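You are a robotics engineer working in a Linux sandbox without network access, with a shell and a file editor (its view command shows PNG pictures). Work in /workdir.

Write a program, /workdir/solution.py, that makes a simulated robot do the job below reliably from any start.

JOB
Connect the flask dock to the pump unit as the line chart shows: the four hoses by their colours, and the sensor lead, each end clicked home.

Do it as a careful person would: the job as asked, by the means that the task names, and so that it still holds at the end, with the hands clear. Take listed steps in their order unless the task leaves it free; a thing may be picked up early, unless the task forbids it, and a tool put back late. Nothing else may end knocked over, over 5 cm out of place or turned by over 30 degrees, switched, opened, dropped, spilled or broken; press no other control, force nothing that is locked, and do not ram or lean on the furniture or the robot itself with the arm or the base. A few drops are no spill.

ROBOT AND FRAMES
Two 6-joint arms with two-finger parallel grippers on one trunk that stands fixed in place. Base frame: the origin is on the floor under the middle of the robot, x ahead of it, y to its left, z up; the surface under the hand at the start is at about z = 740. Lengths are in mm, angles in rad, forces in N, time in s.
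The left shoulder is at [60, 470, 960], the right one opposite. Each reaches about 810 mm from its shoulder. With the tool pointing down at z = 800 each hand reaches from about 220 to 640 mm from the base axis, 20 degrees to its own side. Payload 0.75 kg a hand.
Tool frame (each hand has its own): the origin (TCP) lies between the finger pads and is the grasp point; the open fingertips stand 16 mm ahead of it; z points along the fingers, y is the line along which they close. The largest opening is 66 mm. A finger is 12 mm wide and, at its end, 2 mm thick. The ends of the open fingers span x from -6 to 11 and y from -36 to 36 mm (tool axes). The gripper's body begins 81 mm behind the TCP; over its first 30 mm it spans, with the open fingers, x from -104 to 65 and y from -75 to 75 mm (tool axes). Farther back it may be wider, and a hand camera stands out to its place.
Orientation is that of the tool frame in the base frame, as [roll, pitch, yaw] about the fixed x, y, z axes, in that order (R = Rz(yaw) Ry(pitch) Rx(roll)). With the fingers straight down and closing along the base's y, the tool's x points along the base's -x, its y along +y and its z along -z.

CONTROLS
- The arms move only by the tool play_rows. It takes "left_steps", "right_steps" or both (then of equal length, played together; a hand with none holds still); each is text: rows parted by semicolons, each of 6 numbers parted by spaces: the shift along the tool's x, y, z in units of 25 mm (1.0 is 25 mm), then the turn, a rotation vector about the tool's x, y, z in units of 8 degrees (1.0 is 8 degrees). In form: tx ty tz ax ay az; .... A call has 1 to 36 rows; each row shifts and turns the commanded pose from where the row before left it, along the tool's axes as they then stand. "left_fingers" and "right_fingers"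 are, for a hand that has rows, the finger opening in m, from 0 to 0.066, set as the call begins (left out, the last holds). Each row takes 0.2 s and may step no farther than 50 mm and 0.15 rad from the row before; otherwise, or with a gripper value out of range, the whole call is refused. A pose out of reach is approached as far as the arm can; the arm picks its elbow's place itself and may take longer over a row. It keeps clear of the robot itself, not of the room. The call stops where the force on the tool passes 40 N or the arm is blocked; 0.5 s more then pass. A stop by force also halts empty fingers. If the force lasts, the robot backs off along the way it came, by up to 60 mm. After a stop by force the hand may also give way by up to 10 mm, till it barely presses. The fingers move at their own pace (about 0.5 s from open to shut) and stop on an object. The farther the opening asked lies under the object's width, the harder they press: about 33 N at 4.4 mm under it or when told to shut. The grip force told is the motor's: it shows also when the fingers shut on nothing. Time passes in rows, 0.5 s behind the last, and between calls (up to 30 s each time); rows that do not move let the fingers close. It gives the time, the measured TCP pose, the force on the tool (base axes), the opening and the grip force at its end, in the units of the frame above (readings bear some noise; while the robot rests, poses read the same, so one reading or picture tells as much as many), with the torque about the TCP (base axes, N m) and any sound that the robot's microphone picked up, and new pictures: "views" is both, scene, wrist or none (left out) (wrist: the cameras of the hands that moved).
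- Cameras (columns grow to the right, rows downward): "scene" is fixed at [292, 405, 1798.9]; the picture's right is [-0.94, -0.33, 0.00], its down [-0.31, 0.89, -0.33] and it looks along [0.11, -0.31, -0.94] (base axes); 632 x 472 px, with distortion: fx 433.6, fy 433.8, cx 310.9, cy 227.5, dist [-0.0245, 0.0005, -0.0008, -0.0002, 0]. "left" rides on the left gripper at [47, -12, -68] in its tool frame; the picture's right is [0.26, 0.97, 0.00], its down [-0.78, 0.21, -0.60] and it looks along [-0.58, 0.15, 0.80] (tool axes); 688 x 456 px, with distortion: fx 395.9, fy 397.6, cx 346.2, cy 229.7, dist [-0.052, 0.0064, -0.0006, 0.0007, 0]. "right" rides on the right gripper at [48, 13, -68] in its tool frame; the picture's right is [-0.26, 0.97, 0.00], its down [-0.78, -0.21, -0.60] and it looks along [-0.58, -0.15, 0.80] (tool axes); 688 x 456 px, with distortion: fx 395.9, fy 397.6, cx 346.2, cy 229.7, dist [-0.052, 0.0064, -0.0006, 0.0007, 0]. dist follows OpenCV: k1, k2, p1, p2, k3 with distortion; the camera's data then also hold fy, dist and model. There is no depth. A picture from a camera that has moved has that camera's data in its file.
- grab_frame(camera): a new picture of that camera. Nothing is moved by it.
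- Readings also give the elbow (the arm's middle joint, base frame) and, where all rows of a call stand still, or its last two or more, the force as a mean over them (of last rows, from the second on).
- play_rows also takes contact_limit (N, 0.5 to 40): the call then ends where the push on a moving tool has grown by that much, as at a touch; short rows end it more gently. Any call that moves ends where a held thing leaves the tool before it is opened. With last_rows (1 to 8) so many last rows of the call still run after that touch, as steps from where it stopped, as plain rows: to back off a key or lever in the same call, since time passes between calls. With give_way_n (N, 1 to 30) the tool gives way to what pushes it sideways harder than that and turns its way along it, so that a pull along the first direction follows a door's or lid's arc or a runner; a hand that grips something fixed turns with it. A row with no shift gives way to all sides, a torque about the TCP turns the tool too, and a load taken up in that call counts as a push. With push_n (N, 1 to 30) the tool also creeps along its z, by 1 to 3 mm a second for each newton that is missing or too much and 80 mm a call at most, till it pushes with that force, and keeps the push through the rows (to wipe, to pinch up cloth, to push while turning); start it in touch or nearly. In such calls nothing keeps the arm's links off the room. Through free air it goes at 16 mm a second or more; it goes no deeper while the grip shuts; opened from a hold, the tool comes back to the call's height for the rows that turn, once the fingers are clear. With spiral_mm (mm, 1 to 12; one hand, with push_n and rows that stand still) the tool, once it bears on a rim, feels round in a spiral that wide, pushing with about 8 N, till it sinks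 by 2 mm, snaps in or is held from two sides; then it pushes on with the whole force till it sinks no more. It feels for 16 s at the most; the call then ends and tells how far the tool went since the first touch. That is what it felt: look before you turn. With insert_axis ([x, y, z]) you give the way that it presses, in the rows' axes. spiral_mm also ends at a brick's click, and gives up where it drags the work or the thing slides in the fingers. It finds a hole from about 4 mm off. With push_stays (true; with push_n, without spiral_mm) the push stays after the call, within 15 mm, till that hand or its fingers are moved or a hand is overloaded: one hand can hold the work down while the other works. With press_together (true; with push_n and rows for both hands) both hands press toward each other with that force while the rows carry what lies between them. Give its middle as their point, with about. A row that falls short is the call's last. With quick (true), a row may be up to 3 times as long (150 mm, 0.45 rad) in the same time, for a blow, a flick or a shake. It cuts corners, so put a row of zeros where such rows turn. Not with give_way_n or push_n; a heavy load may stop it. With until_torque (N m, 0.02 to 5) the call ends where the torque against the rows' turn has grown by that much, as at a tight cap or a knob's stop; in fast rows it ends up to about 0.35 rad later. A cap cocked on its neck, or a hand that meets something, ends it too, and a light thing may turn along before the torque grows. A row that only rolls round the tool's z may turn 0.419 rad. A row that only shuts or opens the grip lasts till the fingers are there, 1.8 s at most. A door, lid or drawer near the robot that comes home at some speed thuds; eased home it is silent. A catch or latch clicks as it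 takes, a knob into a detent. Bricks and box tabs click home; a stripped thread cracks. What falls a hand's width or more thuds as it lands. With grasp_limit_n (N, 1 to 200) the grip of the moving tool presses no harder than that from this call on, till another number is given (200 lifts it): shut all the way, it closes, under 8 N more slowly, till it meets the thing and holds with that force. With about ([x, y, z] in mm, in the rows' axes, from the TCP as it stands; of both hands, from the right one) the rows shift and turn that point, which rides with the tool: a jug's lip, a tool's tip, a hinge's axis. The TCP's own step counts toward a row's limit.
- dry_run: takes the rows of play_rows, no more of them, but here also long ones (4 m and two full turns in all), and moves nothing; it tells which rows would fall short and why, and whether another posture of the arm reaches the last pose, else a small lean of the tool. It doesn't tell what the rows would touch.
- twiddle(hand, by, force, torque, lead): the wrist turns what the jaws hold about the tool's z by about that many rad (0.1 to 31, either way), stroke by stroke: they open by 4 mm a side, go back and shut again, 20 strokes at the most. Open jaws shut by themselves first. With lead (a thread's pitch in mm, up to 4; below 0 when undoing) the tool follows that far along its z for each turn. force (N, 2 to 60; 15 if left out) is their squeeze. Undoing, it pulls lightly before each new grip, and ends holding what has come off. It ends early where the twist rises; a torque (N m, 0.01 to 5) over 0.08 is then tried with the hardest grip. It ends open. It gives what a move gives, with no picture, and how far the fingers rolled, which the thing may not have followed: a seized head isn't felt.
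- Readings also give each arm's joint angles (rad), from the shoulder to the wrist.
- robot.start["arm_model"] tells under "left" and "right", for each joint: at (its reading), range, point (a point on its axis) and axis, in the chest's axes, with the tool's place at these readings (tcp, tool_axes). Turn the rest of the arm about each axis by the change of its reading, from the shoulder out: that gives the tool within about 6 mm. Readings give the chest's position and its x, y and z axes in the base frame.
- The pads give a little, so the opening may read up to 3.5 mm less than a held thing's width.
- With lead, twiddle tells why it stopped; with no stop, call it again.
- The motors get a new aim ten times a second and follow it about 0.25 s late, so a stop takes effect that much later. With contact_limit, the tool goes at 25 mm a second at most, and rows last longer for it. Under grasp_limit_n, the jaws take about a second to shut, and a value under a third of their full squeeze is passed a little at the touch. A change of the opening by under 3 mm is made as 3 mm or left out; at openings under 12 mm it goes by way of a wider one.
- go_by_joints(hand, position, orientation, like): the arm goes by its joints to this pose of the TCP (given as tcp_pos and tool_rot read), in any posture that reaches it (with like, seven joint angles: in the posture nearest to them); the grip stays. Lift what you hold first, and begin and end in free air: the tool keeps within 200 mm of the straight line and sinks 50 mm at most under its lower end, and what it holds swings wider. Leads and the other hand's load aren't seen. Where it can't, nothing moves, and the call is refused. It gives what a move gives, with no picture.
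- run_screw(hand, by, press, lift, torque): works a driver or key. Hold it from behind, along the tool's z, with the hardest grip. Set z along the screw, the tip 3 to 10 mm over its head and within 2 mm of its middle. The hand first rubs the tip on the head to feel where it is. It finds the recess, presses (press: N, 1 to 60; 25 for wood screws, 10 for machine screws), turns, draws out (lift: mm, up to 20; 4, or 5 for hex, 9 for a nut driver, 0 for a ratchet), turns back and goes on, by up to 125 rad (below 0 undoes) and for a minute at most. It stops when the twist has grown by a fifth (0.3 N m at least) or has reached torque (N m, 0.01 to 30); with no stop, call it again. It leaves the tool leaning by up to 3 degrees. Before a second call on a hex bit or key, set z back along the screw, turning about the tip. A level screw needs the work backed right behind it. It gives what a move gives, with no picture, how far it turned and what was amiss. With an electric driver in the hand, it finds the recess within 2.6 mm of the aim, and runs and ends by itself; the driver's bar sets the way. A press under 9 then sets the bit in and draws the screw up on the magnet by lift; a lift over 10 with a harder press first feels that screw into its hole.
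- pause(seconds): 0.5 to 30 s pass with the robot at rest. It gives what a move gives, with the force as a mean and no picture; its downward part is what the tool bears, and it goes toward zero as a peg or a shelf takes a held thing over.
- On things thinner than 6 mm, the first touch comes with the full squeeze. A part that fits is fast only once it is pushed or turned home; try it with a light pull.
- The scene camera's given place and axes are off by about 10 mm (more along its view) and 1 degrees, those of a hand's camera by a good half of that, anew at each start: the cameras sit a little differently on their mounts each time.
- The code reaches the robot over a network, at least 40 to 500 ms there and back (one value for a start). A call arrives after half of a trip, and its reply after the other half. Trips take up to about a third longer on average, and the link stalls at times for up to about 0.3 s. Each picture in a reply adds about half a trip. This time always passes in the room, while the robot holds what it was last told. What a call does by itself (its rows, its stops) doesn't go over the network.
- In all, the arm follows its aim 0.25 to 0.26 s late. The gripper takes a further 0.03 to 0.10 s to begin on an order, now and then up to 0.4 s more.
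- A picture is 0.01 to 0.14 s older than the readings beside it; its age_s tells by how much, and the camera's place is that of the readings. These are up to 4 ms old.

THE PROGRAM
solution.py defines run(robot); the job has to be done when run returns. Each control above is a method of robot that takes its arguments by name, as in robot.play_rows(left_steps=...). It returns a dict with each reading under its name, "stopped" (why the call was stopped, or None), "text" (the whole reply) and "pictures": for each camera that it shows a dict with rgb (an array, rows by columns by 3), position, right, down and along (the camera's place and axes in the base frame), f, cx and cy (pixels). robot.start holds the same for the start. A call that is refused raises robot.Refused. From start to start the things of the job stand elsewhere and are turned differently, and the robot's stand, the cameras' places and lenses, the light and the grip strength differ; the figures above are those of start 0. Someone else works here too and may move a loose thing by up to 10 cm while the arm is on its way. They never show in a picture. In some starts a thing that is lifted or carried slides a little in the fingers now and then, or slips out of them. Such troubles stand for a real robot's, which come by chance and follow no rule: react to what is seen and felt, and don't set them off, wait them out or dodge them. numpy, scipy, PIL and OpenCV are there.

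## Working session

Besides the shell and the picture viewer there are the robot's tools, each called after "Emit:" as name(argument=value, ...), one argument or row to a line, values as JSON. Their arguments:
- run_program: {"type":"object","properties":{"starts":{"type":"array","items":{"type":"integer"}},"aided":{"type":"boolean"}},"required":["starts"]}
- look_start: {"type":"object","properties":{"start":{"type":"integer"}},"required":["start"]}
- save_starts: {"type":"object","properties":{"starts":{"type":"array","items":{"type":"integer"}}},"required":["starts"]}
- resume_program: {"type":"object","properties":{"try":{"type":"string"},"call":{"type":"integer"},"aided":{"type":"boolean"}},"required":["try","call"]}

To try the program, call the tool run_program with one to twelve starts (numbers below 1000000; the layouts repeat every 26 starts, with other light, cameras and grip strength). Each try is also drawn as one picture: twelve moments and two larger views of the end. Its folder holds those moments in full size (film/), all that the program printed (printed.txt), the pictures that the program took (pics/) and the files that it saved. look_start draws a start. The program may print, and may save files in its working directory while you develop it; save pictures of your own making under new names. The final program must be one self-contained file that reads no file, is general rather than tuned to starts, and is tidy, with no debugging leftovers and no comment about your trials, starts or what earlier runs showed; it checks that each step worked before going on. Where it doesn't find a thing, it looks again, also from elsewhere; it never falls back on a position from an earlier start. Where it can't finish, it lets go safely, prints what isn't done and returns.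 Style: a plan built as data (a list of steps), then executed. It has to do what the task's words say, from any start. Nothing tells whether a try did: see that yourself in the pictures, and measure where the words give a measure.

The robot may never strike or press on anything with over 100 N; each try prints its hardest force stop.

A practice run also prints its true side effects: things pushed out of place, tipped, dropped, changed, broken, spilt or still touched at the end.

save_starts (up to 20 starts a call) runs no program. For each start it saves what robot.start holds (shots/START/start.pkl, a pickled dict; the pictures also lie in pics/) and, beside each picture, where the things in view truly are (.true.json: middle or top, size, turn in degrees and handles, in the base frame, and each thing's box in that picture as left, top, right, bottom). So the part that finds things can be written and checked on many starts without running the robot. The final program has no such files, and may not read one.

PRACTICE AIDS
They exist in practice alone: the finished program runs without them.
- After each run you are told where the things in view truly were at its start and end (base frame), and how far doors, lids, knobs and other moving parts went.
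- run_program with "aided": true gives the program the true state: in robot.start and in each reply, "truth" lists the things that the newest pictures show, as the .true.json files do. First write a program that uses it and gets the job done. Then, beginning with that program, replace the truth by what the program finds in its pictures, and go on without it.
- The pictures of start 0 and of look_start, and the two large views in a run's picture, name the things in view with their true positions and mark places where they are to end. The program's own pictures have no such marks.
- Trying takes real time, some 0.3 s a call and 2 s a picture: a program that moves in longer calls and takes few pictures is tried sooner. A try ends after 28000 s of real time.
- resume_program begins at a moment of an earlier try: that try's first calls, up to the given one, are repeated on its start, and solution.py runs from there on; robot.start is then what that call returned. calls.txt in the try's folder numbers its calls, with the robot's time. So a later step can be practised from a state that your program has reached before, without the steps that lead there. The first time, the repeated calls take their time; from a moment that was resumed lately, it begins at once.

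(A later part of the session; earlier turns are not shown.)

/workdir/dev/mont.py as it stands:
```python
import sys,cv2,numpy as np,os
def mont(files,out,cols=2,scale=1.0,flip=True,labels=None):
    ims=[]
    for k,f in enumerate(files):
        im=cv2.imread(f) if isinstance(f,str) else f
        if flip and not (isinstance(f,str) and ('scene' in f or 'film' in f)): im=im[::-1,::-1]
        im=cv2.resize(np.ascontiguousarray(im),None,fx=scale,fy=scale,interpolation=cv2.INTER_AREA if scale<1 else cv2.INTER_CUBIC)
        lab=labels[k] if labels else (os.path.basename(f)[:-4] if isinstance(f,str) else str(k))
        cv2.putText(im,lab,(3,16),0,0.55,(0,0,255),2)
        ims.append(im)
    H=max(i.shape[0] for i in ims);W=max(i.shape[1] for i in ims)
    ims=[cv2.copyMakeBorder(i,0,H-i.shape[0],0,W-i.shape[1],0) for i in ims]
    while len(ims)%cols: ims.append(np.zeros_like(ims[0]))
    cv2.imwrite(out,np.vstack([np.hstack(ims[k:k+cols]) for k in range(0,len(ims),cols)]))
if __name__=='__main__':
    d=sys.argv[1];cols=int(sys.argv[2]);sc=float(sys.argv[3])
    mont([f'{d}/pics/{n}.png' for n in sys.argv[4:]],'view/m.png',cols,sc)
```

```bash
cd /workdir && cat src/c.py src/d.py
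```

```text
# ------------------------------------------------------------------------------ arms

def camera_pose(picture):
    axes = np.transpose([picture["right"], picture["down"], picture["along"]])
    return pose(picture["position"], Rotation.from_matrix(axes).as_rotvec())


class Hand:
    """One arm: moves it to poses in spite of its soft joints, and takes its pictures.

    joints (as read) and aim (as commanded) are the robot's own angles. The true ones are
    larger by offsets, and tool and all goals are true poses."""

    JOINTS = [0, 1, 3, 4, 5, 6]
    # By how many rad friction holds each joint back; then further friction and sag for each mm of reach.
    FRICTION = np.array([2.6, 10, 6.7, 1.8, 3.8, 1.5]) / 1e3
    DRAG, DROOP = np.array([[0, 18, 0, 0, 0, 0], [0, -50, -10, 0, 0, 0]]) / 1e6
    STIFFNESS = np.array([155, 250, 370, 82, 184, 50]) * 1e3    # N mm for each rad beyond that
    OFFSET_SPREAD = np.array([20, 15, 15, 40, 40, 40]) / 1e3    # rad that a joint's reading may be off
    EASE = [0.6, 0.35, 0.2, 0.1, 0.04, 0]                       # the shares of a last row that are left
    LINK, STRETCH = 303, 575                                    # upper arm or forearm; shoulder to wrist at most

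    def __init__(self, robot, name):
        self.robot, self.name = robot, name
        self.side = 1 if name == "left" else -1
        model = robot.start["arm_model"][name]
        chest = np.array(robot.start["chest position"])
        self.zero = np.array(model["at"])[self.JOINTS]
        self.low, self.high = np.array(model["range"])[self.JOINTS].T
        self.pivots = np.array(model["point"])[self.JOINTS] + chest
        self.axes = np.array(model["axis"])[self.JOINTS]
        self.axes /= norm(self.axes, axis=1, keepdims=True)
        self.zero_tool = pose(model["tcp"] + chest,
                              Rotation.from_matrix(np.transpose(model["tool_axes"])).as_rotvec())
        self.wrist = place(inverse(self.zero_tool), self.pivots[4])
        self.offsets, self.sag, self.load, self.gains = np.zeros(6), np.zeros(6), 0, 1
        self.read(robot.start)
        self.aim = self.joints
        picture = robot.start["pictures"][name]
        self.mount = self.told_mount = inverse(self.tool) @ camera_pose(picture)
        self.gains = View(self, picture).white_balance()

    def forward(self, joints):
        """The tool's pose at these joint angles, and its Jacobian."""
        frame, axes, pivots = np.eye(4), [], []
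        for axis, pivot, angle in zip(self.axes, self.pivots, joints - self.zero):
            axes.append(frame[:3, :3] @ axis)
            pivots.append(place(frame, pivot))
            link = pose(turn=axis * angle)
            link[:3, 3] = pivot - link[:3, :3] @ pivot
            frame = frame @ link
        tool = frame @ self.zero_tool
        return tool, np.vstack([np.cross(axes, tool[:3, 3] - pivots).T, np.transpose(axes)])

    def solve(self, tool, joints):
        """The joint angles, near the given ones, that put the tool at this pose."""
        for _ in range(25):
            reached, jacobian = self.forward(joints)
            error = (between(reached, tool).reshape(2, 3) @ reached[:3, :3].T).ravel()
            if np.abs(error).max() < 1e-4 and (self.low < joints).all() and (joints < self.high).all():
                return joints
            joints = joints + np.clip(np.linalg.lstsq(jacobian, error, rcond=None)[0], -0.2, 0.2)
        raise Trouble(f"a pose is beyond the {self.name} arm's reach")

    def tool_at(self, joints):
        return self.forward(joints + self.offsets)[0]

    @property
    def tool(self):
        return self.tool_at(self.joints)

    def at_ease(self, tool):
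        """Whether the arm reaches this pose with elbow and wrist bent and the hand not turned round."""
        line = place(tool, self.wrist) - self.pivots[1]
        if norm(line) > self.STRETCH:
            return False
        slope = np.arcsin(line[2] / norm(line)) - np.arccos(norm(line) / (2 * self.LINK))
        forearm = pose(turn=(0, 0, np.arctan2(line[1], line[0]))) @ pose(turn=(0, -slope, 0))
        seen = tool[:3, :3].T @ forearm[:3, :3]
        return seen[2, 2] < -0.15 and seen[0, 0] < 0.9 * norm(seen[:2, 0])

    def refine(self, told):
        """Adjust the joint angles to the tool's pose as the robot tells it."""
        reached, jacobian = self.forward(self.joints)
        error = (between(reached, told).reshape(2, 3) @ reached[:3, :3].T).ravel()
        weighted = jacobian.T * np.repeat([1, 4e4], 3)
        self.joints = self.joints + np.linalg.solve(weighted @ jacobian + np.eye(6), weighted @ error)

    def read(self, reply):
        own = {key[len(self.name) + 1:]: value for key, value in reply.items() if key.startswith(self.name)}
        self.joints = np.array(own["joint angles"])[self.JOINTS]
        self.refine(pose(own["tcp_pos"], Rotation.from_euler("xyz", own["tool_rot"]).as_rotvec()))
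        self.opening = own["opening"]
        self.force = np.array(own["ft_force"])
        self.stopped = reply.get("stopped")
        self.heard = str(reply.get("heard", ""))

    def rows(self, aims):
        """The rows that lead from the present aim through these joint angles."""
        poses = [self.forward(aim)[0] for aim in [self.aim, *aims]]
        steps = [between(a, b) / np.repeat([25, np.radians(8)], 3) for a, b in zip(poses, poses[1:])]
        return {self.name + "_steps": "; ".join(" ".join(f"{value:.4f}" for value in step) for step in steps)}

    def play(self, aims, opening=None):
        fingers = {} if opening is None else {self.name + "_fingers": opening / 1000}
        try:
            self.read(self.robot.play_rows(**self.rows(aims), **fingers))
        except self.robot.Refused as refusal:
            raise Trouble(f"a move was refused: {refusal}") from refusal
        self.aim, self.load = (self.joints + self.lead(self.joints), 0) if self.stopped else (aims[-1], self.load)

    def set_fingers(self, opening):
        for _ in range(2):
            self.play([self.aim] * 3, opening)
            if not self.stopped:
                return

    def path(self, goals):
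        """The joint angles along straight lines through these poses."""
        tool, path = self.tool, [self.joints]
        for goal in goals:
            way = between(tool, goal)
            count = int(np.ceil(max(norm(way[:3]) / 30, norm(way[3:]) / 0.09, 0.1)))
            for part in np.arange(1, count + 1) / count:
                ahead = tool @ pose(way[:3] * part, way[3:] * part)
                path.append(self.solve(ahead, path[-1] + self.offsets) - self.offsets)
            tool = goal

    def can_go(self, *goals):
        try:
            path = self.path(goals)
            reply = self.robot.dry_run(**self.rows(path[::-1][::len(path) // 30 + 1][::-1]))
        except (Trouble, self.robot.Refused):
            return False
        return not any("fall short" in key for key in reply)

    def yielding(self, frame, force):
        """How far the joints yield when the hand pushes at this frame, along its x."""
        tool, jacobian = self.forward(self.joints + self.offsets)
        push = force * frame[:3, 0]
        return jacobian.T @ np.r_[push, np.cross(frame[:3, 3] - tool[:3, 3], push)] / self.STIFFNESS

    def lead(self, joints, sense=0):
        """How far the aim has to be ahead of these joint angles to hold them, or to move them in this sense."""
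        reach = norm((self.forward(joints)[0][:3, 3] - self.pivots[1])[:2])
        return sense * (self.FRICTION + self.DRAG * reach) + self.DROOP * reach + self.sag

    def stepped(self, aims):
        """These aims, with as many between as keep every row short enough."""
        steps = [self.aim]
        for aim in aims:
            way = between(self.forward(steps[-1])[0], self.forward(aim)[0])
            count = int(max(norm(way[:3]) / 45, norm(way[3:]) / 0.13)) + 1
            steps += list(np.linspace(steps[-1], aim, count + 1)[1:])
        return steps[1:]

    def press(self, *goals, load=0, opening=None, ease=EASE):
        """Aim at these poses, each joint ahead by what its friction and the load take.
        Returns by how much each joint that was to move has missed its angle."""
        path = self.path(goals)
        path = np.vstack([path[:-1], path[-1] + np.outer(ease, path[-2] - path[-1])])
        lead, sense, mark, aims = self.aim - self.joints - self.load, np.zeros(6), path[0], []
        for joints in path[1:]:
            moves = np.abs(joints - mark) > 0.001
            sense, mark = np.where(moves, np.sign(joints - mark), sense), np.where(moves, joints, mark)
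            lead = np.where(sense, self.lead(joints, sense), lead)
            aims += [start + lead + load for start in ([joints] if aims else path[:2])]
        aims, self.load = self.stepped(aims), load
        for first in range(0, len(aims), 36):
            self.play(aims[first:first + 36], opening)
            if self.stopped:
                raise Trouble(f"the {self.name} hand {self.stopped}")
        return np.abs(sense) * (path[-1] - self.joints)

    def go(self, *goals, opening=None, ease=(0, 0)):
        """Move through these poses in free air, and learn from the miss how far the joints sag."""
        misses = self.press(*goals, opening=opening, ease=ease)
        if norm(self.tool[:3, 3] - goals[-1][:3, 3]) > 20:
            raise Trouble(f"the {self.name} hand fell short")
        self.sag = self.sag + 0.5 * np.clip(misses, -0.02, 0.02)

    def settle(self, goal, within):
        for _ in range(4):
            self.go(goal, ease=self.EASE)
            if norm(self.tool[:3, 3] - goal[:3, 3]) < within:
                return

    def reset_aim(self):
        """Command the pose that the arm has, so that its aim is known exactly."""
        joints, tool = self.joints, self.forward(self.joints)[0]
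        with suppress(self.robot.Refused):
            self.read(self.robot.go_by_joints(
                hand=self.name, position=tool[:3, 3].tolist(), like=np.insert(joints, 2, 0).tolist(),
                orientation=Rotation.from_matrix(tool[:3, :3]).as_euler("xyz").tolist()))
            self.aim, self.sag, self.load = joints, np.zeros(6), 0

    def look(self):
        picture = self.robot.grab_frame(camera=self.name)["pictures"][self.name]
        self.refine(camera_pose(picture) @ inverse(self.told_mount))
        return View(self, picture)

    def look_from(self, station):
        self.go(station, opening=66)
        return self.look()

    def park(self):
        for _ in range(3):
            with suppress(Trouble):
                self.go(shift(300, self.side * 400, 1050) @ leaning(-20), opening=66)
                return
            self.reset_aim()

    def withdraw(self):
        """Let go, and rise clear of the work."""
        with suppress(Trouble):
            self.set_fingers(max(self.opening, 25))
        for way in (-25 * self.tool[:3, 2], (-15, 10 * self.side, 60)):
            with suppress(Trouble):
                self.go(pose(way) @ self.tool)
        self.reset_aim()

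# ------------------------------------------------------------- the units and the room

def find_units(hands):
    """Find both units by their rings, and calibrate the cameras and the arms on the way."""
    sightings, units = [], {}
    for hand, name in zip(hands, UNITS):
        for x, turn in ((320, 25), (280, 0), (370, 10), (300, -15)):
            views = [hand.look_from(shift(x, hand.side * y, 925) @ spin(z=-hand.side * turn) @ leaning(-2))
                     for y in (0, 125, 250, 375, 500)]
            if hand.mount is hand.told_mount and not calibrate(hand, views):
                continue
            rings = [find_rings(view) for view in views]
            rows = rows_of_rings(sum(rings, []))[::hand.side]
            if rows and len(rows[0]) == len(UNITS[name].sockets):
                units[name] = pose(np.mean(rows[0] - rings_of(name), axis=0))
                sightings += zip(views, rings)
                break
        else:
            raise Trouble(f"the {name} is not to be seen")
        middle = units[name] @ shift(y=-90)
        for turn, lean, roll in ((30, 10, 0), (0, 23, 20), (-45, 0, 0)):
            station = (middle @ spin(z=hand.side * turn) @ shift(x=-130, z=90)
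                       @ leaning(lean, -hand.side * roll))
            if hand.at_ease(station):
                view = hand.look_from(station)
                sightings.append((view, find_rings(view)))
        hand.park()
    return calibrate_arms(hands, units, sightings)


def rings_of(name):
    return grid([RING_X], list(UNITS[name].sockets.values()), [0])


def calibrate_arms(hands, guesses, sightings):
    """Find the joints' offsets and the units' poses that make all sightings of rings agree."""
    rays = [(view, place(inverse(view.camera), rings)) for view, rings in sightings if rings]

    def adopt(values):
        for hand, offsets in zip(hands, values[:12].reshape(2, 6)):
            hand.offsets = offsets * Hand.OFFSET_SPREAD
        return {name: guess @ shift(30 * x, 30 * y) @ spin(z=turn)
                for (name, guess), (x, y, turn) in zip(guesses.items(), values[12:].reshape(2, 3))}

    def misses(values):
        sockets = np.vstack([place(frame, rings_of(name)) for name, frame in adopt(values).items()])
        parts = [values]
        for view, rings in rays:
            seen = place(inverse(view.camera), sockets)
            gaps = seen[:, :2] - rings[:, None, :2] / rings[:, None, 2:] * seen[:, 2:]
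            parts.append(gaps[np.arange(len(rings)), norm(gaps, axis=2).argmin(1)].ravel())
        return np.concatenate(parts)

    values = np.zeros(18)
    for scale in (12, 3):
        values = least_squares(misses, values, loss="cauchy", f_scale=scale, ftol=1e-4).x
    return adopt(values)


def edges(corners, count=6):
    """Points spread over a solid with two quadrangles for its ends."""
    first, second = np.reshape(corners, (2, 4, 3))
    parts = np.linspace(0, 1, count)[:, None, None]
    levels = first + parts * (second - first)
    return (levels + parts[..., None] * (np.roll(levels, 1, axis=1) - levels)).reshape(-1, 3)


def gripper(opening):
    """Points on the gripper, in the tool frame, and the room that each of them needs."""
    fingers = [edges(finger(opening, side)[level:level + 2]) for side in (1, -1) for level in (0, 1)]
    bodies = [grid(span(30, 15), span(80, 10), [-72, -105]),    # the fingers' rail
              grid([45, 65], span(35, 7), [-70, -100]),         # the cameras
              grid([-104, -120], span(21, 7), [-95, -140])]
    points = np.vstack(fingers + bodies)
    return points, np.interp(points[:, 2], [-72, 19], [8, 0])


def distances(points, frame, corners):
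    """How far the points lie outside a box; inside it, less than zero."""
    local = place(inverse(frame), points)
    beyond = np.maximum(corners[0] - local, local - corners[-1])
    return norm(np.maximum(beyond, 0), axis=1) + np.minimum(beyond.max(1), 0)


def end_solids(frame, shape):
    """Solids that hold an end and the start of its hose."""
    parts = ((-shape.front, shape.front, shape.radius + 0.5), (0, shape.tip, 4.5), (-45, 0, 6))
    return [place(frame, np.vstack([circle(back, radius), circle(front, radius)])) for back, front, radius in parts]


# -------------------------------------------------------------------------- grasping

# A grip is the held end's pose in the tool frame. A grasp comes at a lying end from
# above, rolled about the end's axis by roll degrees.
Grasp = namedtuple("Grasp", "hand grip roll")
LEAN = 24       # degrees by which the fingers lean toward the tip, so that the gripper clears the units


def grip_for(shape, lean, roll=0, flip=0):
    """The grip that comes of shutting the fingers with their tips on the table."""
    tool = spin(z=flip) @ leaning(lean) @ shift(x=-1, z=-12)
    tips = np.vstack([finger(2 * shape.radius, side)[0] for side in (1, -1)])
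    lowest = place(spin(x=roll) @ tool, tips)[:, 2].min()
    return inverse(tool) @ shift(z=(lowest + shape.radius) / np.cos(np.radians(roll)))


def is_firm(grip):
    """Whether the tip points away from the camera and the fingers reach past the sleeve's axis, about its middle."""
    x, _, z = place(inverse(grip), finger(0, 1)[0, 0])
    return grip[0, 0] < 0 and z < 0 and -1 < x < 12


def tool_for(end, grip, roll, height=0):
    """The tool's pose that has the end in this grip, or at a height over it."""
    return end @ spin(x=roll) @ shift(z=height) @ inverse(grip)


def hover_for(end, grip, roll):
    """The tool's pose from which its camera sees the end before taking it."""
    return tool_for(end, grip, roll) @ shift(x=6, z=-75)


def loose(shape):
    """The opening at which the fingers pass round a sleeve."""
    return 2 * shape.radius + 8


def holds(hand, shape):
    return -3.5 < hand.opening - 2 * shape.radius < 0.8


def measure_grip(view, colour, grip, search=2):
    """The grip as the picture shows it."""
    offsets = grid(span(2 * search, 1), [0], span(search, 1))
    end, support = fit_end(view, colour, view.tool @ grip, [4, 0.3, 4, 0.01, 6, 1], view.unhidden(), offsets)
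    say('   grip', _grip(inverse(view.tool) @ end), 'support %.2f' % support)  # DEV
    if support < 0.3:
        raise Trouble("the end is not to be made out in the fingers")
    return inverse(view.tool) @ end
```

```bash
cd /workdir && head -c 29000 src/e.py
```

```text
# --------------------------------------------------------------------------- the work

class Job:
    TABLE = grid(np.arange(160, 680, 4), np.arange(-700, 900, 4), [TABLE_Z + 3]).reshape(130, 400, 3)
    STATIONS = ([shift(300, y, 1040) @ leaning(-20) for y in (70, 230, 390, 550, -70, -230, -390)]
                + [shift(280, y, 980) @ spin(z=-y / 12) @ leaning(-15) for y in (30, 300, 620, -30, -300, -520)])
    CARRY_Z = 812
    CRAMPED = 50                                                        # an end lies this near a unit's face
    ATTEMPTS = 12
    PUSHES = (1.2, 12, 0), (1.8, 18, 1), (2.4, 23, 2), (1.2, 28, 3)     # search radius, force, wiggle in degrees

    def __init__(self, robot):
        self.robot = robot
        self.hands = [Hand(robot, "left"), Hand(robot, "right")]
        self.busy = None                                    # the hand that is not parked
        self.units = {}
        self.ends = {step.colour: [] for step in PLAN}      # where loose ends were last seen
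        self.clutter = np.full(self.TABLE.shape[:2], 0.3, np.float32)
        self.attempts = Counter()
        self.begun = set()                                  # steps whose end has been at its socket
        self.done = []

    def use(self, hand):
        if self.busy not in (None, hand):
            self.busy.park()
        self.busy = hand
        return hand

    def socket(self, step):
        return self.units[step.unit] @ shift(y=UNITS[step.unit].sockets[step.socket])

    def home(self, step):
        return self.socket(step) @ shift(x=-shape_of(step.colour).front)

    def loose_count(self, colour):
        return sum(step.colour == colour and step not in self.done for step in PLAN)

    # ---- what is in the way

    def obstacles(self):
        """The fixed things, as pairs of a frame and a box in it."""
        boxes = []
        for name, frame in self.units.items():
            width = UNITS[name].right, UNITS[name].left
            boxes += [(frame, box((0, 130), width, (-45, FACE_TOP))),
                      (frame, box((28, 85), width, (0, FACE_TOP + 19)))]
        return boxes + [(self.socket(step), box((-42, 0), (-9, 9), (-9, 9))) for step in self.done]

    def room(self, tool, opening):
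        """The least distance that the gripper would have to spare at this pose."""
        points, needs = gripper(opening)
        points = place(tool, points)
        spare = np.min([distances(points, *obstacle) for obstacle in self.obstacles()], axis=0) - needs
        return min(spare.min(), (points[:, 2] - TABLE_Z - 2 * needs)[needs > 3].min())

    def insertion_roll(self, hand, step, grip, near=0):
        """The least roll with which this hand can push the end home in this grip, or None."""
        if is_firm(grip):
            for roll in sorted(span(36, 6), key=lambda roll: abs(roll - near)):
                tool = tool_for(self.home(step), grip, roll)
                if hand.at_ease(tool) and self.room(tool, loose(shape_of(step.colour))) > -0.5:
                    return roll
        return None

    def grasps(self, step, end, hands):
        """The ways to take this end, each with its cost, the best first."""
        shape, options = shape_of(step.colour), []
        for hand, flip, lean, roll in product(hands, (0, 180), (32, LEAN, 12, 0, -12, -24), span(42, 7)):
            grip = grip_for(shape, lean, roll, flip)
            tool = tool_for(end, grip, roll)
            if not hand.at_ease(tool):
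                continue
            room = min(self.room(each, loose(shape)) for each in (tool, hover_for(end, grip, roll)))
            if room > -5:
                second = None if lean < 20 else self.insertion_roll(hand, step, grip)
                body = max(0, 172 - place(tool, gripper(0)[0])[:, 0].min())
                cost = abs(roll) + abs(lean - LEAN) + flip / 12 + 20 * max(0, 2 - room) + 2 * body
                options.append((cost + (80 if second is None else abs(second)), Grasp(hand, grip, roll)))
        return sorted(options, key=lambda option: option[0])

    # ---- finding the ends

    def in_the_open(self, view):
        """1 where the picture shows neither a finger nor a fixed thing."""
        return view.unhidden([place(frame @ shift(x=10), corners) for frame, corners in self.obstacles()])

    def note(self, view):
        """Bring the loose ends and the clutter on the table up to date."""
        mask, pixels = self.in_the_open(view), view.project(self.TABLE)
        shades = np.max([view.shade(colour) for colour in self.ends], axis=0)
        self.clutter = np.where(sample(mask, pixels) > 0.99, sample(shades, pixels), self.clutter)
        left, right = [frame[1, 3] + side for frame, side in zip(self.units.values(), TABLE_SIDES)]
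        for colour, known in self.ends.items():
            count = self.loose_count(colour)
            found = [end for end in find_ends(view, colour, mask) if right < end[1, 3] < left] if count else []
            unseen = [end for end in known
                      if sample(mask, view.project(place(end, box((-35, 20), (-15, 15), (0,))))).min() < 1
                      and all(norm(between(end, other)[:3]) > 40 for other in found)]
            self.ends[colour] = (found + unseen)[:count]
            say('   ends', colour, *[(np.round(e[:3, 3]).astype(int).tolist(), round(heading(e))) for e in found]) if found else 0  # DEV

    def survey(self, station):
        self.note(self.use(self.hands[int(station[1, 3] < 0)]).look_from(station))

    def end_for(self, step):
        """Of a hose's loose ends, the left one goes to the dock and the right one to the pump."""
        choose = max if step.unit == "dock" else min
        return choose(self.ends[step.colour], key=lambda end: end[1, 3], default=None)

    def is_missing(self, step):
        return len(self.ends[step.colour]) < self.loose_count(step.colour)

    def find(self, step):
        """Look from one place after another till the step's end is seen anew."""
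        stale, last = self.ends[step.colour], self.end_for(step)
        y = (self.socket(step) if last is None else last)[1, 3]
        for station in sorted(self.STATIONS, key=lambda station: (-station[2, 3], abs(station[1, 3] - y))):
            self.survey(station)
            if not self.is_missing(step) and not any(self.end_for(step) is old for old in stale):
                return

    # ---- taking an end and laying it down

    def choose_grasp(self, step, end):
        for _, grasp in self.grasps(step, end, self.hands)[:20]:
            hand, grip, roll = grasp
            if hand.can_go(shift(z=50) @ hover_for(end, grip, roll), tool_for(end, grip, roll)):
                return grasp
        raise Trouble("neither hand can get at the end")

    def pick(self, step, end, grasp):
        """Take the end off the table. Return its pose as it lay, and the grasp that came of it."""
        hand, grip, roll = grasp
        shape = shape_of(step.colour)
        hover = hover_for(end, grip, roll)
        self.use(hand).go(shift(z=50) @ hover, hover, opening=loose(shape))
        for search, height, within in ((20, 22, 6), (5, 11, 1.6)):
            view = hand.look()
            offsets = grid(span(search, 1.5), span(search, 1.5), span(4, 2))
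            end, support = fit_end(view, step.colour, end, [5, 5, 4, 0.01, 3, 6], view.unhidden(), offsets)
            say('   hover', end[:3, 3], '%.0f' % heading(end), 'pitch %.0f' % np.degrees(end[2, 0]), 'support %.2f' % support, _truth(end))  # DEV
            if support < 0.35:
                raise Trouble("the end does not lie where it was seen")
            if lies_reversed(view, step.colour, end, self.in_the_open(view)):
                say('   REVERSED')  # DEV
                end, grip, roll = end @ spin(z=180), grip @ spin(z=180), -roll
            hand.settle(tool_for(end, grip, roll, height), within)

        free = max(hand.force[2], 2)
        for height in (1.5, -0.5, -2.5):
            hand.press(tool_for(end, grip, roll, height))
            if hand.force[2] > free + 3:
                break
        if between(end, hand.tool @ grip)[2] > 4:
            # A finger rests on something beside the sleeve: hug the sleeve to slip in between.
            say('   BLOCKED', between(end, hand.tool @ grip)[:3])  # DEV
            hand.set_fingers(2 * shape.radius + 1.5)
            hand.press(tool_for(end, grip, roll))
        hand.set_fingers(0)
        if not holds(hand, shape):
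            raise Trouble(f"the fingers shut to {hand.opening} mm, which is not the sleeve")
        self.ends[step.colour] = [other for other in self.ends[step.colour] if norm(between(end, other)[:3]) > 30]
        return end, Grasp(hand, grip, roll)

    def carry(self, hand, grip, roll, goal):
        """Take the held end clear of the units' faces, and then to the goal."""
        end = hand.tool @ grip
        clear = min(frame[0, 3] for frame in self.units.values()) - 70
        raised = shift(min(0, clear - end[0, 3]), 0, self.CARRY_Z - end[2, 3]) @ hand.tool
        above = shift(min(0, clear - goal[0, 3]), 0, self.CARRY_Z - goal[2, 3]) @ tool_for(goal, grip, roll)
        hand.go(raised, above, tool_for(goal, grip, roll))

    def free_spot(self, step, hand, grip, roll):
        """A bare place on the table, from which the end can be taken in a firm grip."""
        shape, end, socket = shape_of(step.colour), hand.tool @ grip, self.socket(step)
        clutter = cv2.GaussianBlur(self.clutter, (0, 0), 2)
        probes = grid(span(24, 8), span(12, 6), [0])
        spots = []
        for gap, y, turn in grid(np.arange(105, 220, 12), end[1, 3] + span(240, 15), span(120, 15)):
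            spot = shift(socket[0, 3] - gap, y, TABLE_Z + shape.radius) @ spin(z=turn)
            cells = (place(spot, probes) - self.TABLE[0, 0])[:, 1::-1] / 4
            way = between(end, spot)
            spots.append((600 * sample(clutter, cells).mean() + 0.5 * norm(way[:3]) + 35 * norm(way[3:])
                          + 0.1 * abs(y - socket[1, 3]) + 0.1 * abs(turn), spot))
        firm = grip_for(shape, LEAN)
        takers = [each for each in self.hands if self.insertion_roll(each, step, firm) is not None] or self.hands
        for _, spot in sorted(spots, key=lambda spot: spot[0]):
            tool = tool_for(spot, grip, roll)
            regrasps = [tool_for(spot @ spin(z=spring), firm, 0) for spring in span(25, 25)]
            if (hand.at_ease(tool) and any(all(map(each.at_ease, regrasps)) for each in takers)
                    and self.room(tool, loose(shape)) > 0 and hand.can_go(tool)):
                return spot
        raise Trouble("there is no room to lay the end down")

    def lay(self, step, hand, grip, roll):
        spot = self.free_spot(step, hand, grip, roll)
        say('   lay at', spot[:3, 3], '%.0f' % heading(spot))  # DEV
        self.carry(hand, grip, roll, shift(z=12) @ spot)
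        hand.press(tool_for(shift(z=3) @ spot, grip, roll))
        hand.set_fingers(loose(shape_of(step.colour)))
        hand.go(tool_for(spot, grip, roll, 70))
        self.ends[step.colour].insert(0, spot)

    # ---- plugging in

    def measure_socket(self, view, step, guess, leeway, search, end=None):
        """The socket's pose in a picture, in which an end may stand before it; None if it is not made out."""
        unit = UNITS[step.unit]
        outline = face_outline(unit) - [0, unit.sockets[step.socket], 0, 0, 0, 0]
        solids = [] if end is None else end_solids(end, shape_of(step.colour))
        for other in self.done:
            solids += end_solids(guess @ inverse(self.socket(step)) @ self.home(other), shape_of(other.colour))[::2]
        field, mask = view.field("brass"), view.unhidden(solids) * view.clear_of_others("yellow")
        start = best_offset(view, field, mask, guess, outline, grid(*[span(half, 1.5) for half in search]))
        socket, hits = fit(view, field, mask, outline, start, leeway, guess)
        say('   socket', socket[:3, 3], np.degrees(between(self.socket(step), socket)[3:]), 'hits %d/%d' % (hits.sum(), len(hits)))  # DEV
        return socket if hits.sum() > 20 and hits.mean() > 0.4 else None

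    def sight(self, step, hand, grip, roll, height=12):
        """The socket's pose as the empty hand sees it from where it plugs the end in, and that picture."""
        station = tool_for(self.socket(step) @ shift(x=-62, z=height), grip, roll)
        above = shift(x=-40, z=72 - height) @ station
        self.use(hand).go(above, station, opening=66)
        view = hand.look()
        hand.go(above)
        socket = self.measure_socket(view, step, self.socket(step), [15, 15, 15, 2, 2, 2], (15, 15, 15))
        if socket is None:
            raise Trouble("the socket is not to be made out")
        return socket, view

    def align(self, step, hand, grip, roll, sighted):
        """Bring the tip right before the socket's mouth; return the grip, the roll and the socket's pose."""
        shape, socket = shape_of(step.colour), sighted
        for _ in range(5):
            view = hand.look()
            grip = measure_grip(view, step.colour, grip)
            roll = self.insertion_roll(hand, step, grip, roll)
            if roll is None:
                raise Trouble("the end has slid in the fingers")
            seen = self.measure_socket(view, step, sighted, [0.02, 1, 1, 0.01, 0.01, 0.01], (0, 3, 3), hand.tool @ grip)
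            socket = socket if seen is None else seen
            miss = between(socket, hand.tool @ grip @ shift(x=shape.tip))
            say('   miss', miss[:3], np.degrees(miss[4:]), _truth(hand.tool @ grip, step, -miss[0]))  # DEV
            if miss[0] > -6 and norm(miss[1:3]) < 1.2 and norm(miss[4:]) < np.radians(1.5):
                break
            hand.settle(tool_for(socket @ shift(x=-shape.tip - 4), grip, roll), 1.2)
        return grip, roll, socket

    def insert(self, step, hand, grip, roll, socket):
        """Feel for the hole and push harder and harder; let go if the end clicks home, else draw it back."""
        shape = shape_of(step.colour)

        def tool_with_tip(at, pitch=0, yaw=0):
            return tool_for(socket @ pose(at) @ spin(y=pitch, z=yaw) @ shift(x=-shape.tip), grip, roll)

        def tip():
            return place(inverse(socket) @ hand.tool @ grip, [shape.tip, 0, 0])

        def search(radius):
            depth = max(tip()[0], 0) + 2
            points = [*circle(depth, radius, 8), (depth, 0, 0)]
            hand.press(*map(tool_with_tip, points), load=hand.yielding(socket, 4))
            tell('searched')  # DEV

        def push(force, wiggle):
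            turns = [*circle(0, wiggle, 4)[:, 1:], (0, 0)]
            with suppress(Trouble):
                hand.press(*[tool_with_tip(tip() + [4, 0, 0], *turn) for turn in turns],
                           load=hand.yielding(socket, force), ease=(0, 0))
            tell('pushed %d' % force)  # DEV

        def tell(what):  # DEV
            m = between(socket, hand.tool @ grip @ shift(x=shape.tip))  # DEV
            say('   ', what, m[:3], np.degrees(m[3:]), _truth(hand.tool @ grip, step, 0))  # DEV

        self.begun.add(step)
        if tip()[0] < 0:
            hand.press(tool_with_tip((0, 0, 0)), tool_with_tip((6, 0, 0)))
            tell('entered')  # DEV
        for radius, force, wiggle in self.PUSHES:
            if tip()[0] < 3:
                search(radius)
            if tip()[0] > 3 or norm(tip()[1:]) < 2:
                push(force, wiggle)
            if "snap" in hand.heard or hand.stopped:
                break
        if "snap" not in hand.heard:
            hand.press(tool_with_tip((-20, 0, 0)))
            return
        self.done.append(step)
        push(20, 0)
        hand.press(tool_with_tip(tip() - [1.5, 0, 0]))
        tell('relaxed')  # DEV
        hand.set_fingers(loose(shape))
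        hand.go(tool_for(socket @ shift(x=-shape.front - 3), grip, roll, 25),
                tool_for(socket @ shift(x=-70), grip, roll, 90))

    def plug_in(self, step, hand, grip, roll, sighted):
        self.carry(hand, grip, roll, sighted @ shift(x=-shape_of(step.colour).tip - 20))
        for _ in range(2):
            grip, roll, socket = self.align(step, hand, grip, roll, sighted)
            self.insert(step, hand, grip, roll, socket)
            if step in self.done:
                return
        raise Trouble("the end did not click home")

    # ---- the steps of the plan

    def inspect(self, step):
        """Look at a socket. Return a grasp for an end in it, the socket's pose, and the end's or None."""
        shape = shape_of(step.colour)
        grip = grip_for(shape, LEAN)
        grasps = [Grasp(hand, grip, self.insertion_roll(hand, step, grip)) for hand in self.hands]
        grasps = [grasp for grasp in grasps if grasp.roll is not None]
        if not grasps:
            raise Trouble("neither hand can get at the socket")
        grasp = min(grasps, key=lambda grasp: abs(grasp.roll) + 5 * (grasp.hand is not self.busy))
        socket, view = self.sight(step, *grasp, height=35)
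        offsets = grid(np.arange(-16, 1), [0], [0])
        end, support = fit_end(view, step.colour, socket @ shift(x=-shape.front), [6, 0.2, 0.2, 0.01, 4, 4],
                               view.unhidden(), offsets)
        say('   inspected', *step, between(socket @ shift(x=-shape.front), end)[:3], 'support %.2f' % support, _truth(end))  # DEV
        return grasp, socket, end if support > 0.4 else None

    def check(self, step):
        """Strike a step off the done ones unless its end is seen to sit home."""
        _, socket, end = self.inspect(step)
        if end is None or between(socket, end)[0] < -shape_of(step.colour).front - 3.8:
            self.done.remove(step)
            raise Trouble("the end does not sit home")

    def push_further(self, step):
        """If the end sticks in its socket, take it there and push it home. Returns whether it stuck there."""
        grasp, socket, end = self.inspect(step)
        if end is None:
            return False
        hand, grip, roll = grasp
        with self.holding(step, self.pick(step, end, grasp)[1]):
            self.insert(step, hand, measure_grip(hand.look(), step.colour, grip, 4), roll, socket)
        return True

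    def attempt(self, step):
        """Plug the step's end in, or else lay it where that can be done."""
        if step in self.begun:
            if self.push_further(step):
                return
            self.find(step)
        end = self.end_for(step)
        if end is None:
            raise Trouble(f"no loose {step.colour} end is to be seen")
        hand, grip, roll = grasp = self.choose_grasp(step, end)
        say('   grasp', hand.name, 'roll', roll, _grip(grip))  # DEV
        too_early = self.gap(step) < self.CRAMPED and self.covers(step)
        second = None if too_early else self.insertion_roll(hand, step, grip)
        socket = None if second is None else self.sight(step, hand, grip, second)[0]
        end, grasp = self.pick(step, end, grasp)
        with self.holding(step, grasp):
            hand.go(tool_for(end, grasp.grip, grasp.roll, 30))
            grip = measure_grip(hand.look(), step.colour, grasp.grip, 4)
            second = self.insertion_roll(hand, step, grip)
            say('   insertion roll', second)  # DEV
            if socket is not None and second is not None:
                self.plug_in(step, hand, grip, second, socket)

    @contextmanager
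    def holding(self, step, grasp):
        """Whatever comes of it, an end that is not plugged in is laid down again."""
        try:
            yield
        finally:
            if step not in self.done and holds(grasp.hand, shape_of(step.colour)):
                self.lay(step, *grasp)

    def guarded(self, action, step):
        try:
            action(step)
        except Trouble as trouble:
            print(f"{step.colour} to {step.socket}: {trouble}")
            say('TROUBLE', trouble)  # DEV
            self.busy.withdraw()

    def covers(self, step):
        """How many loose ends of other steps would come to lie under this step's hose."""
        ends = [self.end_for(other) for other in self.pending() if other != step]
        places = [place(inverse(self.socket(step)), end[:3, 3]) for end in ends if end is not None]
        return sum(x > -170 and abs(y) < (45 if x < -60 else 85) for x, y, _ in places)

    def gap(self, step):
        """How far the step's loose end lies before a unit's face, as long as it is cramped there."""
        end, gaps = self.end_for(step), [self.CRAMPED]
        for name, frame in self.units.items():
            x, y, _ = place(inverse(frame), end[:3, 3])
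            if UNITS[name].right - 40 < y < UNITS[name].left + 40:
                gaps.append(-x)
        return min(gaps)

    def urgency(self, step):
        """A step that keeps failing waits, and so does the lead. Cramped ends go first, and no hose is laid
        over a loose end. Else what is begun is finished, or that end is taken which pushes its hose least."""
        end, rank = self.end_for(step), (self.attempts[step] // 4, step.colour == "black")
        if end is None:
            return rank, np.inf
        inward = between(self.socket(step), end)[1] * (1 if step.unit == "dock" else -1)
        second = self.loose_count(step.colour) == 1
        return rank, self.gap(step), self.covers(step), not self.attempts[step], not second, inward

    def next_step(self):
        """The most urgent step, after a fresh look at its end and a search for any that is missing."""
        sought = set(self.begun)
        while True:
            missing = [step for step in self.pending() if step not in sought and self.is_missing(step)]
            step = min(missing or self.pending(), key=self.urgency)
            if step in sought:
                return step
            self.guarded(self.find, step)
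            sought.add(step)

    def pending(self):
        return [step for step in PLAN if step not in self.done and self.attempts[step] < self.ATTEMPTS]

    def prepare(self):
        for hand in self.hands:
            hand.reset_aim()
        self.hands[1].park()
        self.units = find_units(self.hands)
        for station in self.STATIONS[:7]:
            self.survey(station)

    def run(self):
        self.prepare()
        while self.pending():
            while self.pending():
                step = self.next_step()
                say('STEP', *step)  # DEV
                self.guarded(self.attempt, step)
                self.attempts[step] += 1
            for step in sorted(self.done, key=lambda step: self.socket(step)[1, 3]):
                self.guarded(self.check, step)


def run(robot):
    job = Job(robot)
    try:
        job.run()
    except Trouble as trouble:
        print(trouble)
    for hand in job.hands:
        hand.park()
    for step in PLAN:
        if step not in job.done:
            print(f"not done: the {step.colour} end to {step.socket} on the {step.unit}")
```

```bash
cd /workdir && cat dev/rp.py dev/wrap.py dev/short.py; cat st sc; ls; ls dev; cat dev/t32.py
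```

```text
from off import *
import re
from collections import Counter
class Run:
    def __init__(s,run):
        s.run=run;s.L={l['n']:l for l in pickle.load(open(f'runs/{run}/log.pkl','rb'))};s.S=pickle.load(open(f'runs/{run}/states.pkl','rb'))
        s.lines=open(f'runs/{run}/out.txt').read().split('\n');s.seed=int(run.split('start')[1].split('_')[0])%26
    def job(s,n):
        k=max([k for k in s.S if k<=n] or [min(s.S)]);d=pickle.loads(s.S[k]);J=Job.__new__(Job);J.hands=[]
        for hd in d.pop('hands'):
            h=Hand.__new__(Hand);vars(h).update(hd);J.hands.append(h)
            if 'gains' not in hd:
                if not hasattr(s,'G'): st=dec(s.L[0]['r']);s.G={n:Hand(types.SimpleNamespace(start=st),n).gains for n in('left','right')}
                h.gains=s.G[h.name]
        vars(J).update(d);J.done=[Step(*x) for x in J.done];J.busy=None;J.begun={Step(*x) for x in d.get('begun',[])};J.attempts=Counter();return J
    def view(s,n,J=None):
        J=J or s.job(n);l=s.L[n];name=l['kw']['camera'];h=J.hands[name=='right']
        m=max(k for k in s.L if k<n and s.L[k]['call'] in('play_rows','go_by_joints','start') and name+'_tcp_pos' in s.L[k]['r']);h.read(s.L[m]['r'])
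        p=dict(l['r']['pictures'][name]);p['rgb']=cv2.imdecode(p['rgb'],1);h.refine(camera_pose(p)@inverse(h.told_mount));v=View(h,p);v.truth=things(l['r']);v.n=n;return v
    def pics(s,a=0,b=1e9,who=''): return [n for n,l in s.L.items() if l['call']=='grab_frame' and a<n<=b and who in '/'.join(l['who'])]
    def attempts(s):
        ks=sorted(s.S)+[1e9];st=[[x for x in PLAN if ' '.join(x)==l[5:]][0] for l in s.lines if l.startswith('STEP')]
        return list(zip(st,ks,ks[1:]))
    def true_socket(s,step):
        Y={'FILTER':212,'HOUSE':157,'VALLEY':102,'HIGHLAND':47,'TAP 1':-103,'TAP 2':-158,'TAP 3':-213,'TAP 4':-268,'SENSOR':-325.5}
        return np.array([ANC[s.seed][0],ANC[s.seed][1]+Y[step.socket],785.2])
def near(v,p):
    T=[t for t in v.truth if t['name'] in('hose coupling','sensor plug')]
    return min(T,key=lambda t:norm(np.array(t['centre'])-p)) if T else None
def quiet(): S.say=lambda *a:None


# ---- development logging
import pickle as _pk, traceback as _tb, time as _tm
_LOG = []; _OUT = []
np.set_printoptions(precision=1, suppress=True, linewidth=220)
def say(*a): _OUT.append(' '.join(str(x) for x in a))
def _grip(g):
    c = place(inverse(g), finger(0, 1)[0, 0])
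    return 'at %s lean %.1f yaw %.1f corner %.1f %.1f' % (g[:3, 3], np.degrees(np.arctan2(g[2, 0], -g[0, 0])), np.degrees(g[1, 0]), c[0], c[2])
_ANC = None
def _truth(end, step=None, gap=0):
    T = _P.truth
    if not T: return ''
    T = [t for t in (T['things'] if isinstance(T, dict) else T) if t['name'] in ('hose coupling', 'sensor plug')]
    if not T: return ''
    t = min(T, key=lambda t: norm(np.array(t['centre']) - end[:3, 3]))
    return 'TRUE %s tilt %s' % (np.array(t['centre']).astype(int).tolist(), t.get('tilt'))
class _Stop(BaseException): pass
class _Proxy:
    def __init__(s, robot): s._r = robot; s.start = robot.start; s.Refused = robot.Refused; s.n = _N0; s.truth = None
    def __getattr__(s, name):
        f = getattr(s._r, name)
        def call(**kw):
            s.n += 1
            if s.n > _N0 + globals().get('_MAXN', 900): raise _Stop()
            r = f(**kw)
            d = {k: v for k, v in r.items() if k != 'pictures'}
            d['pictures'] = {k: dict(p, rgb=cv2.imencode('.png', p['rgb'])[1]) for k, p in r.get('pictures', {}).items()}
            if 'truth' in r: s.truth = r['truth']
            who = [x.name for x in _tb.extract_stack()[:-1] if x.name not in ('play', 'call', '<module>', 'run', '_run', 'wrapped', '<listcomp>', '_run_code', '_run_module_as_main', 'go', 'attempt', '_attempt2', 'guarded')][-2:]
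            _LOG.append(dict(n=s.n, call=name, kw=kw, r=d, who=who))
            h = 'left' if any(k.startswith('left') for k in kw) or 'left' in kw.values() else 'right'
            if name == 'dry_run': say(s.n, 'dry', h[0], r['text'][:110].replace('\n', ' '))
            elif name == 'grab_frame': say(s.n, 'PIC', h[0], '/'.join(who))
            else: say(s.n, '/'.join(who), h[0], 't%.0f' % r['clock'], np.array(r[h + '_tcp_pos']), 'F', np.round(r[h + '_ft_force']).astype(int), 'op', r[h + '_opening'], r.get('heard', ''), (r['stopped'] or '')[:150], *[v for k, v in r.items() if 'first touch' in k])
            return r
        return call
import copy as _cp
_STATES = {}
def _dump(job):
    d = {k: v for k, v in vars(job).items() if k not in ('robot', 'hands', 'busy', 'done', 'begun', 'attempts')}
    d['done'] = [tuple(x) for x in job.done]; d['busy'] = job.hands.index(job.busy) if job.busy else None
    d['begun'] = [tuple(x) for x in job.begun]; d['attempts'] = {tuple(k): v for k, v in job.attempts.items()}
    d['hands'] = [{k: v for k, v in vars(h).items() if k != 'robot'} for h in job.hands]
    _STATES[_P.n] = _pk.dumps(d)
_attempt = Job.attempt
def _attempt2(self, step):
    _dump(self); say('   checkpoint', _P.n); return _attempt(self, step)
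Job.attempt = _attempt2
_N0 = globals().get('_N0', 0)
if _N0:
    import base64 as _b64, zlib as _zl
    def _init(self, robot):
        d = _pk.loads(_zl.decompress(_b64.b64decode(_STATE))); self.robot = robot; self.hands = []
        for hd in d.pop('hands'):
            h = Hand.__new__(Hand); vars(h).update(hd); h.robot = robot; self.hands.append(h)
        vars(self).update(d); self.done = [Step(*x) for x in self.done]; self.begun = {Step(*x) for x in self.begun}; self.attempts = Counter({Step(*k): v for k, v in self.attempts.items()})
        self.busy = None if self.busy is None else self.hands[self.busy]
    Job.__init__ = _init; Job.prepare = lambda self: None
_run = run
def run(robot):
    p = _Proxy(robot); globals()['_P'] = p
    st = dict(robot.start); st['pictures'] = {k: dict(q, rgb=cv2.imencode('.png', q['rgb'])[1]) for k, q in st.get('pictures', {}).items()}
    _LOG.append(dict(n=0, call='start', kw={}, r=st, who=[]))
    try: _run(p)
    except _Stop: say('CUT OFF'); print('CUT OFF')
    except BaseException:
        say(_tb.format_exc()); raise
    finally:
        _pk.dump(_LOG, open('log.pkl', 'wb')); _pk.dump(_STATES, open('states.pkl', 'wb')); open('out.txt', 'w').write('\n'.join(_OUT) + '\n')

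_MAXN = 750
#!/bin/sh
# st RUN: one line per attempt
awk '/^STEP/{if(s)print s; s=$2" "$4$5; next} /checkpoint/{s=s" @"$2} /   grasp/{s=s" "substr($2,1,1)" roll "$4; for(i=1;i<=NF;i++) if($i=="lean") s=s" lean "int($(i+1))} /   hover/{h=$0; sub(/ pitch.*/,"",h); sub(/ *hover/,"",h); gsub(/\.[0-9]?/,"",h); gsub(/ +/," ",h); if(s!~/\[/) s=s h} /searched/{s=s" S"} /pushed/{s=s" p"$2} /snap/{s=s" !"} /lay at/{h=$0; gsub(/\.[0-9]?/,"",h); gsub(/ +/," ",h); s=s h} /insertion roll None/{s=s" NOROLL"} /^TROUBLE/{s=s" "substr($0,1,75)} /inspected/{for(i=1;i<=NF;i++) if($i=="support") s=s" I"$(i+1)} END{print s}' /workdir/runs/$1/out.txt
#!/bin/sh
# sc RUN CHECKPOINT [pattern]: the log of one attempt
awk -v c="$2" '/checkpoint/{p=($2==c)} p' /workdir/runs/$1/out.txt | grep -vE "PIC|dry . every|survey/look|use/park|  ends" | grep -E "${3:-.}" | sed -E 's/stopped in row [0-9]+ \([a-z]+ hand\): //; s/; the commanded.*//; s/ +/ /g' | cut -c1-125
__pycache__
build.sh
dev
mkresume.py
pics
runs
sc
shots
si
so
solution.py
src
src_old1
src_old2
st
start0
stats.py
view
base.py
base2.py
cam.py
collect.py
cols.pkl
data.py
ed.py
exp1.py
exp2.py
exp3.py
exp4.py
exp5.py
fing.py
kin.py
lag.py
lay.py
m018.pkl
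mont.py
mounts.pkl
obs018.pkl
off.py
plot.py
rect.py
rect2.py
replay.py
rp.py
sh.py
short.py
show.py
sysid.py
t1.py
t10.py
t11.py
t12.py
t13.py
t14.py
t15.py
t16.pkl
t16.py
t17.py
t18.py
t19.py
t2.py
t20.py
t21.py
t22.py
t23.py
t24.py
t25.py
t26.py
t27.py
t28.py
t29.py
t3.py
t30.py
t31.py
t32.py
t4.py
t5.py
t6.py
t7.py
t8.py
t9.py
v.py
wrap.py
zoom.py
from rp import *
from multiprocessing import Pool
def ev(run):
    R=Run(run);J=R.job(0);old=[h.mount for h in J.hands];out=[];ims=[]
    for h,o in zip(J.hands,old):
        ns=[n for n in R.pics(0,45) if R.L[n]['kw']['camera']==h.name][:5]
        h.mount=h.told_mount;msg=[];S.say=lambda *a:msg.append(a[-1])
        vs=[R.view(n,J) for n in ns];ok=calibrate(h,vs)
        out.append('%s %s %s'%(between(h.told_mount,h.mount)[:3],between(o,h.mount)[:3],msg[0]))
        v=copy(vs[0]);v.rgb=np.max([x.rgb for x in vs],0);ims.append(draw(v,[(v.tool,finger_outline(v.opening))]))
    return run+' '+' | '.join(out),ims
if __name__=='__main__':
    runs=[p.split('/')[1] for p in sorted(glob.glob('runs/0[23][059]_*/states.pkl'))]
    O=Pool(2).map(ev,runs,1)
    for o,_ in O: print(o)
    show([im for o,ims in O for im in ims if any(k in o for k in('138','118','start112'))],3,.62)
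```

```bash
cd /workdir && ls runs | tail -40; cat dev/off.py; nproc
```

```text
018_start23
018_start25
018_start6
019_start0
019_start1
019_start23
019_start5
019_start6
019_start8
020_start18
021_start18
022_start18
022_start44
023_start0
023_start1
023_start10
023_start3
023_start5
023_start6
024_start10
025_start0
025_start4
029_start10
029_start112
029_start147
029_start15
029_start159
029_start6
030_start105
030_start106
030_start107
030_start108
030_start109
030_start111
030_start113
030_start115
030_start116
030_start117
030_start118
030_start138
import sys,pickle,cv2,numpy as np,types,glob
sys.path.insert(0,'dev')
from mont import mont
np.set_printoptions(precision=1,suppress=True,linewidth=200)
import os
S=types.ModuleType('S');S.say=print;S._grip=lambda g:'at %s lean %.1f yaw %.1f'%(g[:3,3],np.degrees(np.arctan2(g[2,0],-g[0,0])),np.degrees(g[1,0]));S._truth=lambda *a:'';exec(compile(''.join(open(f).read() for f in sorted(glob.glob('src/[a-z].py'))),'main','exec'),S.__dict__)
globals().update({k:v for k,v in S.__dict__.items() if not k.startswith('__')});_grip=S._grip
ANC={s:(560 if s in(0,25) else 510,{1:48,16:48,24:48,0:98,7:98,8:98,18:98,20:98,23:98,5:198,6:248}.get(s,148)) for s in range(26)}
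def dec(r):
    for p in r.get('pictures',{}).values():
        if p['rgb'].ndim<3: p['rgb']=cv2.imdecode(p['rgb'],1)
    return r
def things(r):
    T=r.get('truth',[]);return T['things'] if isinstance(T,dict) else T
def loadrun(run):
    L=pickle.load(open(f'runs/{run}/log.pkl','rb'))
    rob=types.SimpleNamespace(start=dec(L[0]['r']))
    H={n:Hand(rob,n) for n in('left','right')};V={}
    for l in L[1:]:
        if l['call']=='dry_run':continue
        r=l['r']
        for h in H.values():
            if h.name+'_tcp_pos' in r: h.read(r)
        for n,p in dec(r)['pictures'].items():
            if n in H: H[n].refine(camera_pose(p)@inverse(H[n].told_mount));v=View(H[n],p);v.truth=things(r);v.n=l['n'];v.who=l['who'];V[l['n']]=v
    return L,H,V
def draw(v,items=(),mask=None,img=None,gamma=.75,sc=1):
    im=v.rgb[...,::-1] if img is None else np.dstack([img]*3)*255
    im=(255*(np.clip(im,0,255)/255)**gamma).astype(np.uint8)
    im=cv2.resize(im,None,fx=sc,fy=sc,interpolation=cv2.INTER_CUBIC)
    if mask is not None:
        cs,_=cv2.findContours((mask>.5).astype(np.uint8),cv2.RETR_LIST,cv2.CHAIN_APPROX_NONE);cv2.drawContours(im,[((c+.5)*sc).astype(np.int32) for c in cs],-1,(255,0,255),1)
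    for fr,ol in items:
        px,n=trace(v,fr,ol)
        for p,q in zip((px+.5)*sc-.5,n):
            if np.abs(p).max()<5000: cv2.line(im,tuple(np.round(p*16).astype(int)),tuple(np.round((p+q*2)*16).astype(int)),(255,255,0),1,cv2.LINE_AA,4)
    return np.ascontiguousarray(im[::-1,::-1])
def show(ims,cols,sc=1,labels=None): mont(ims,'view/m.png',cols,sc,flip=False,labels=labels)
RUNS=sorted(os.path.basename(p) for p in glob.glob('runs/018_*'))
2
```

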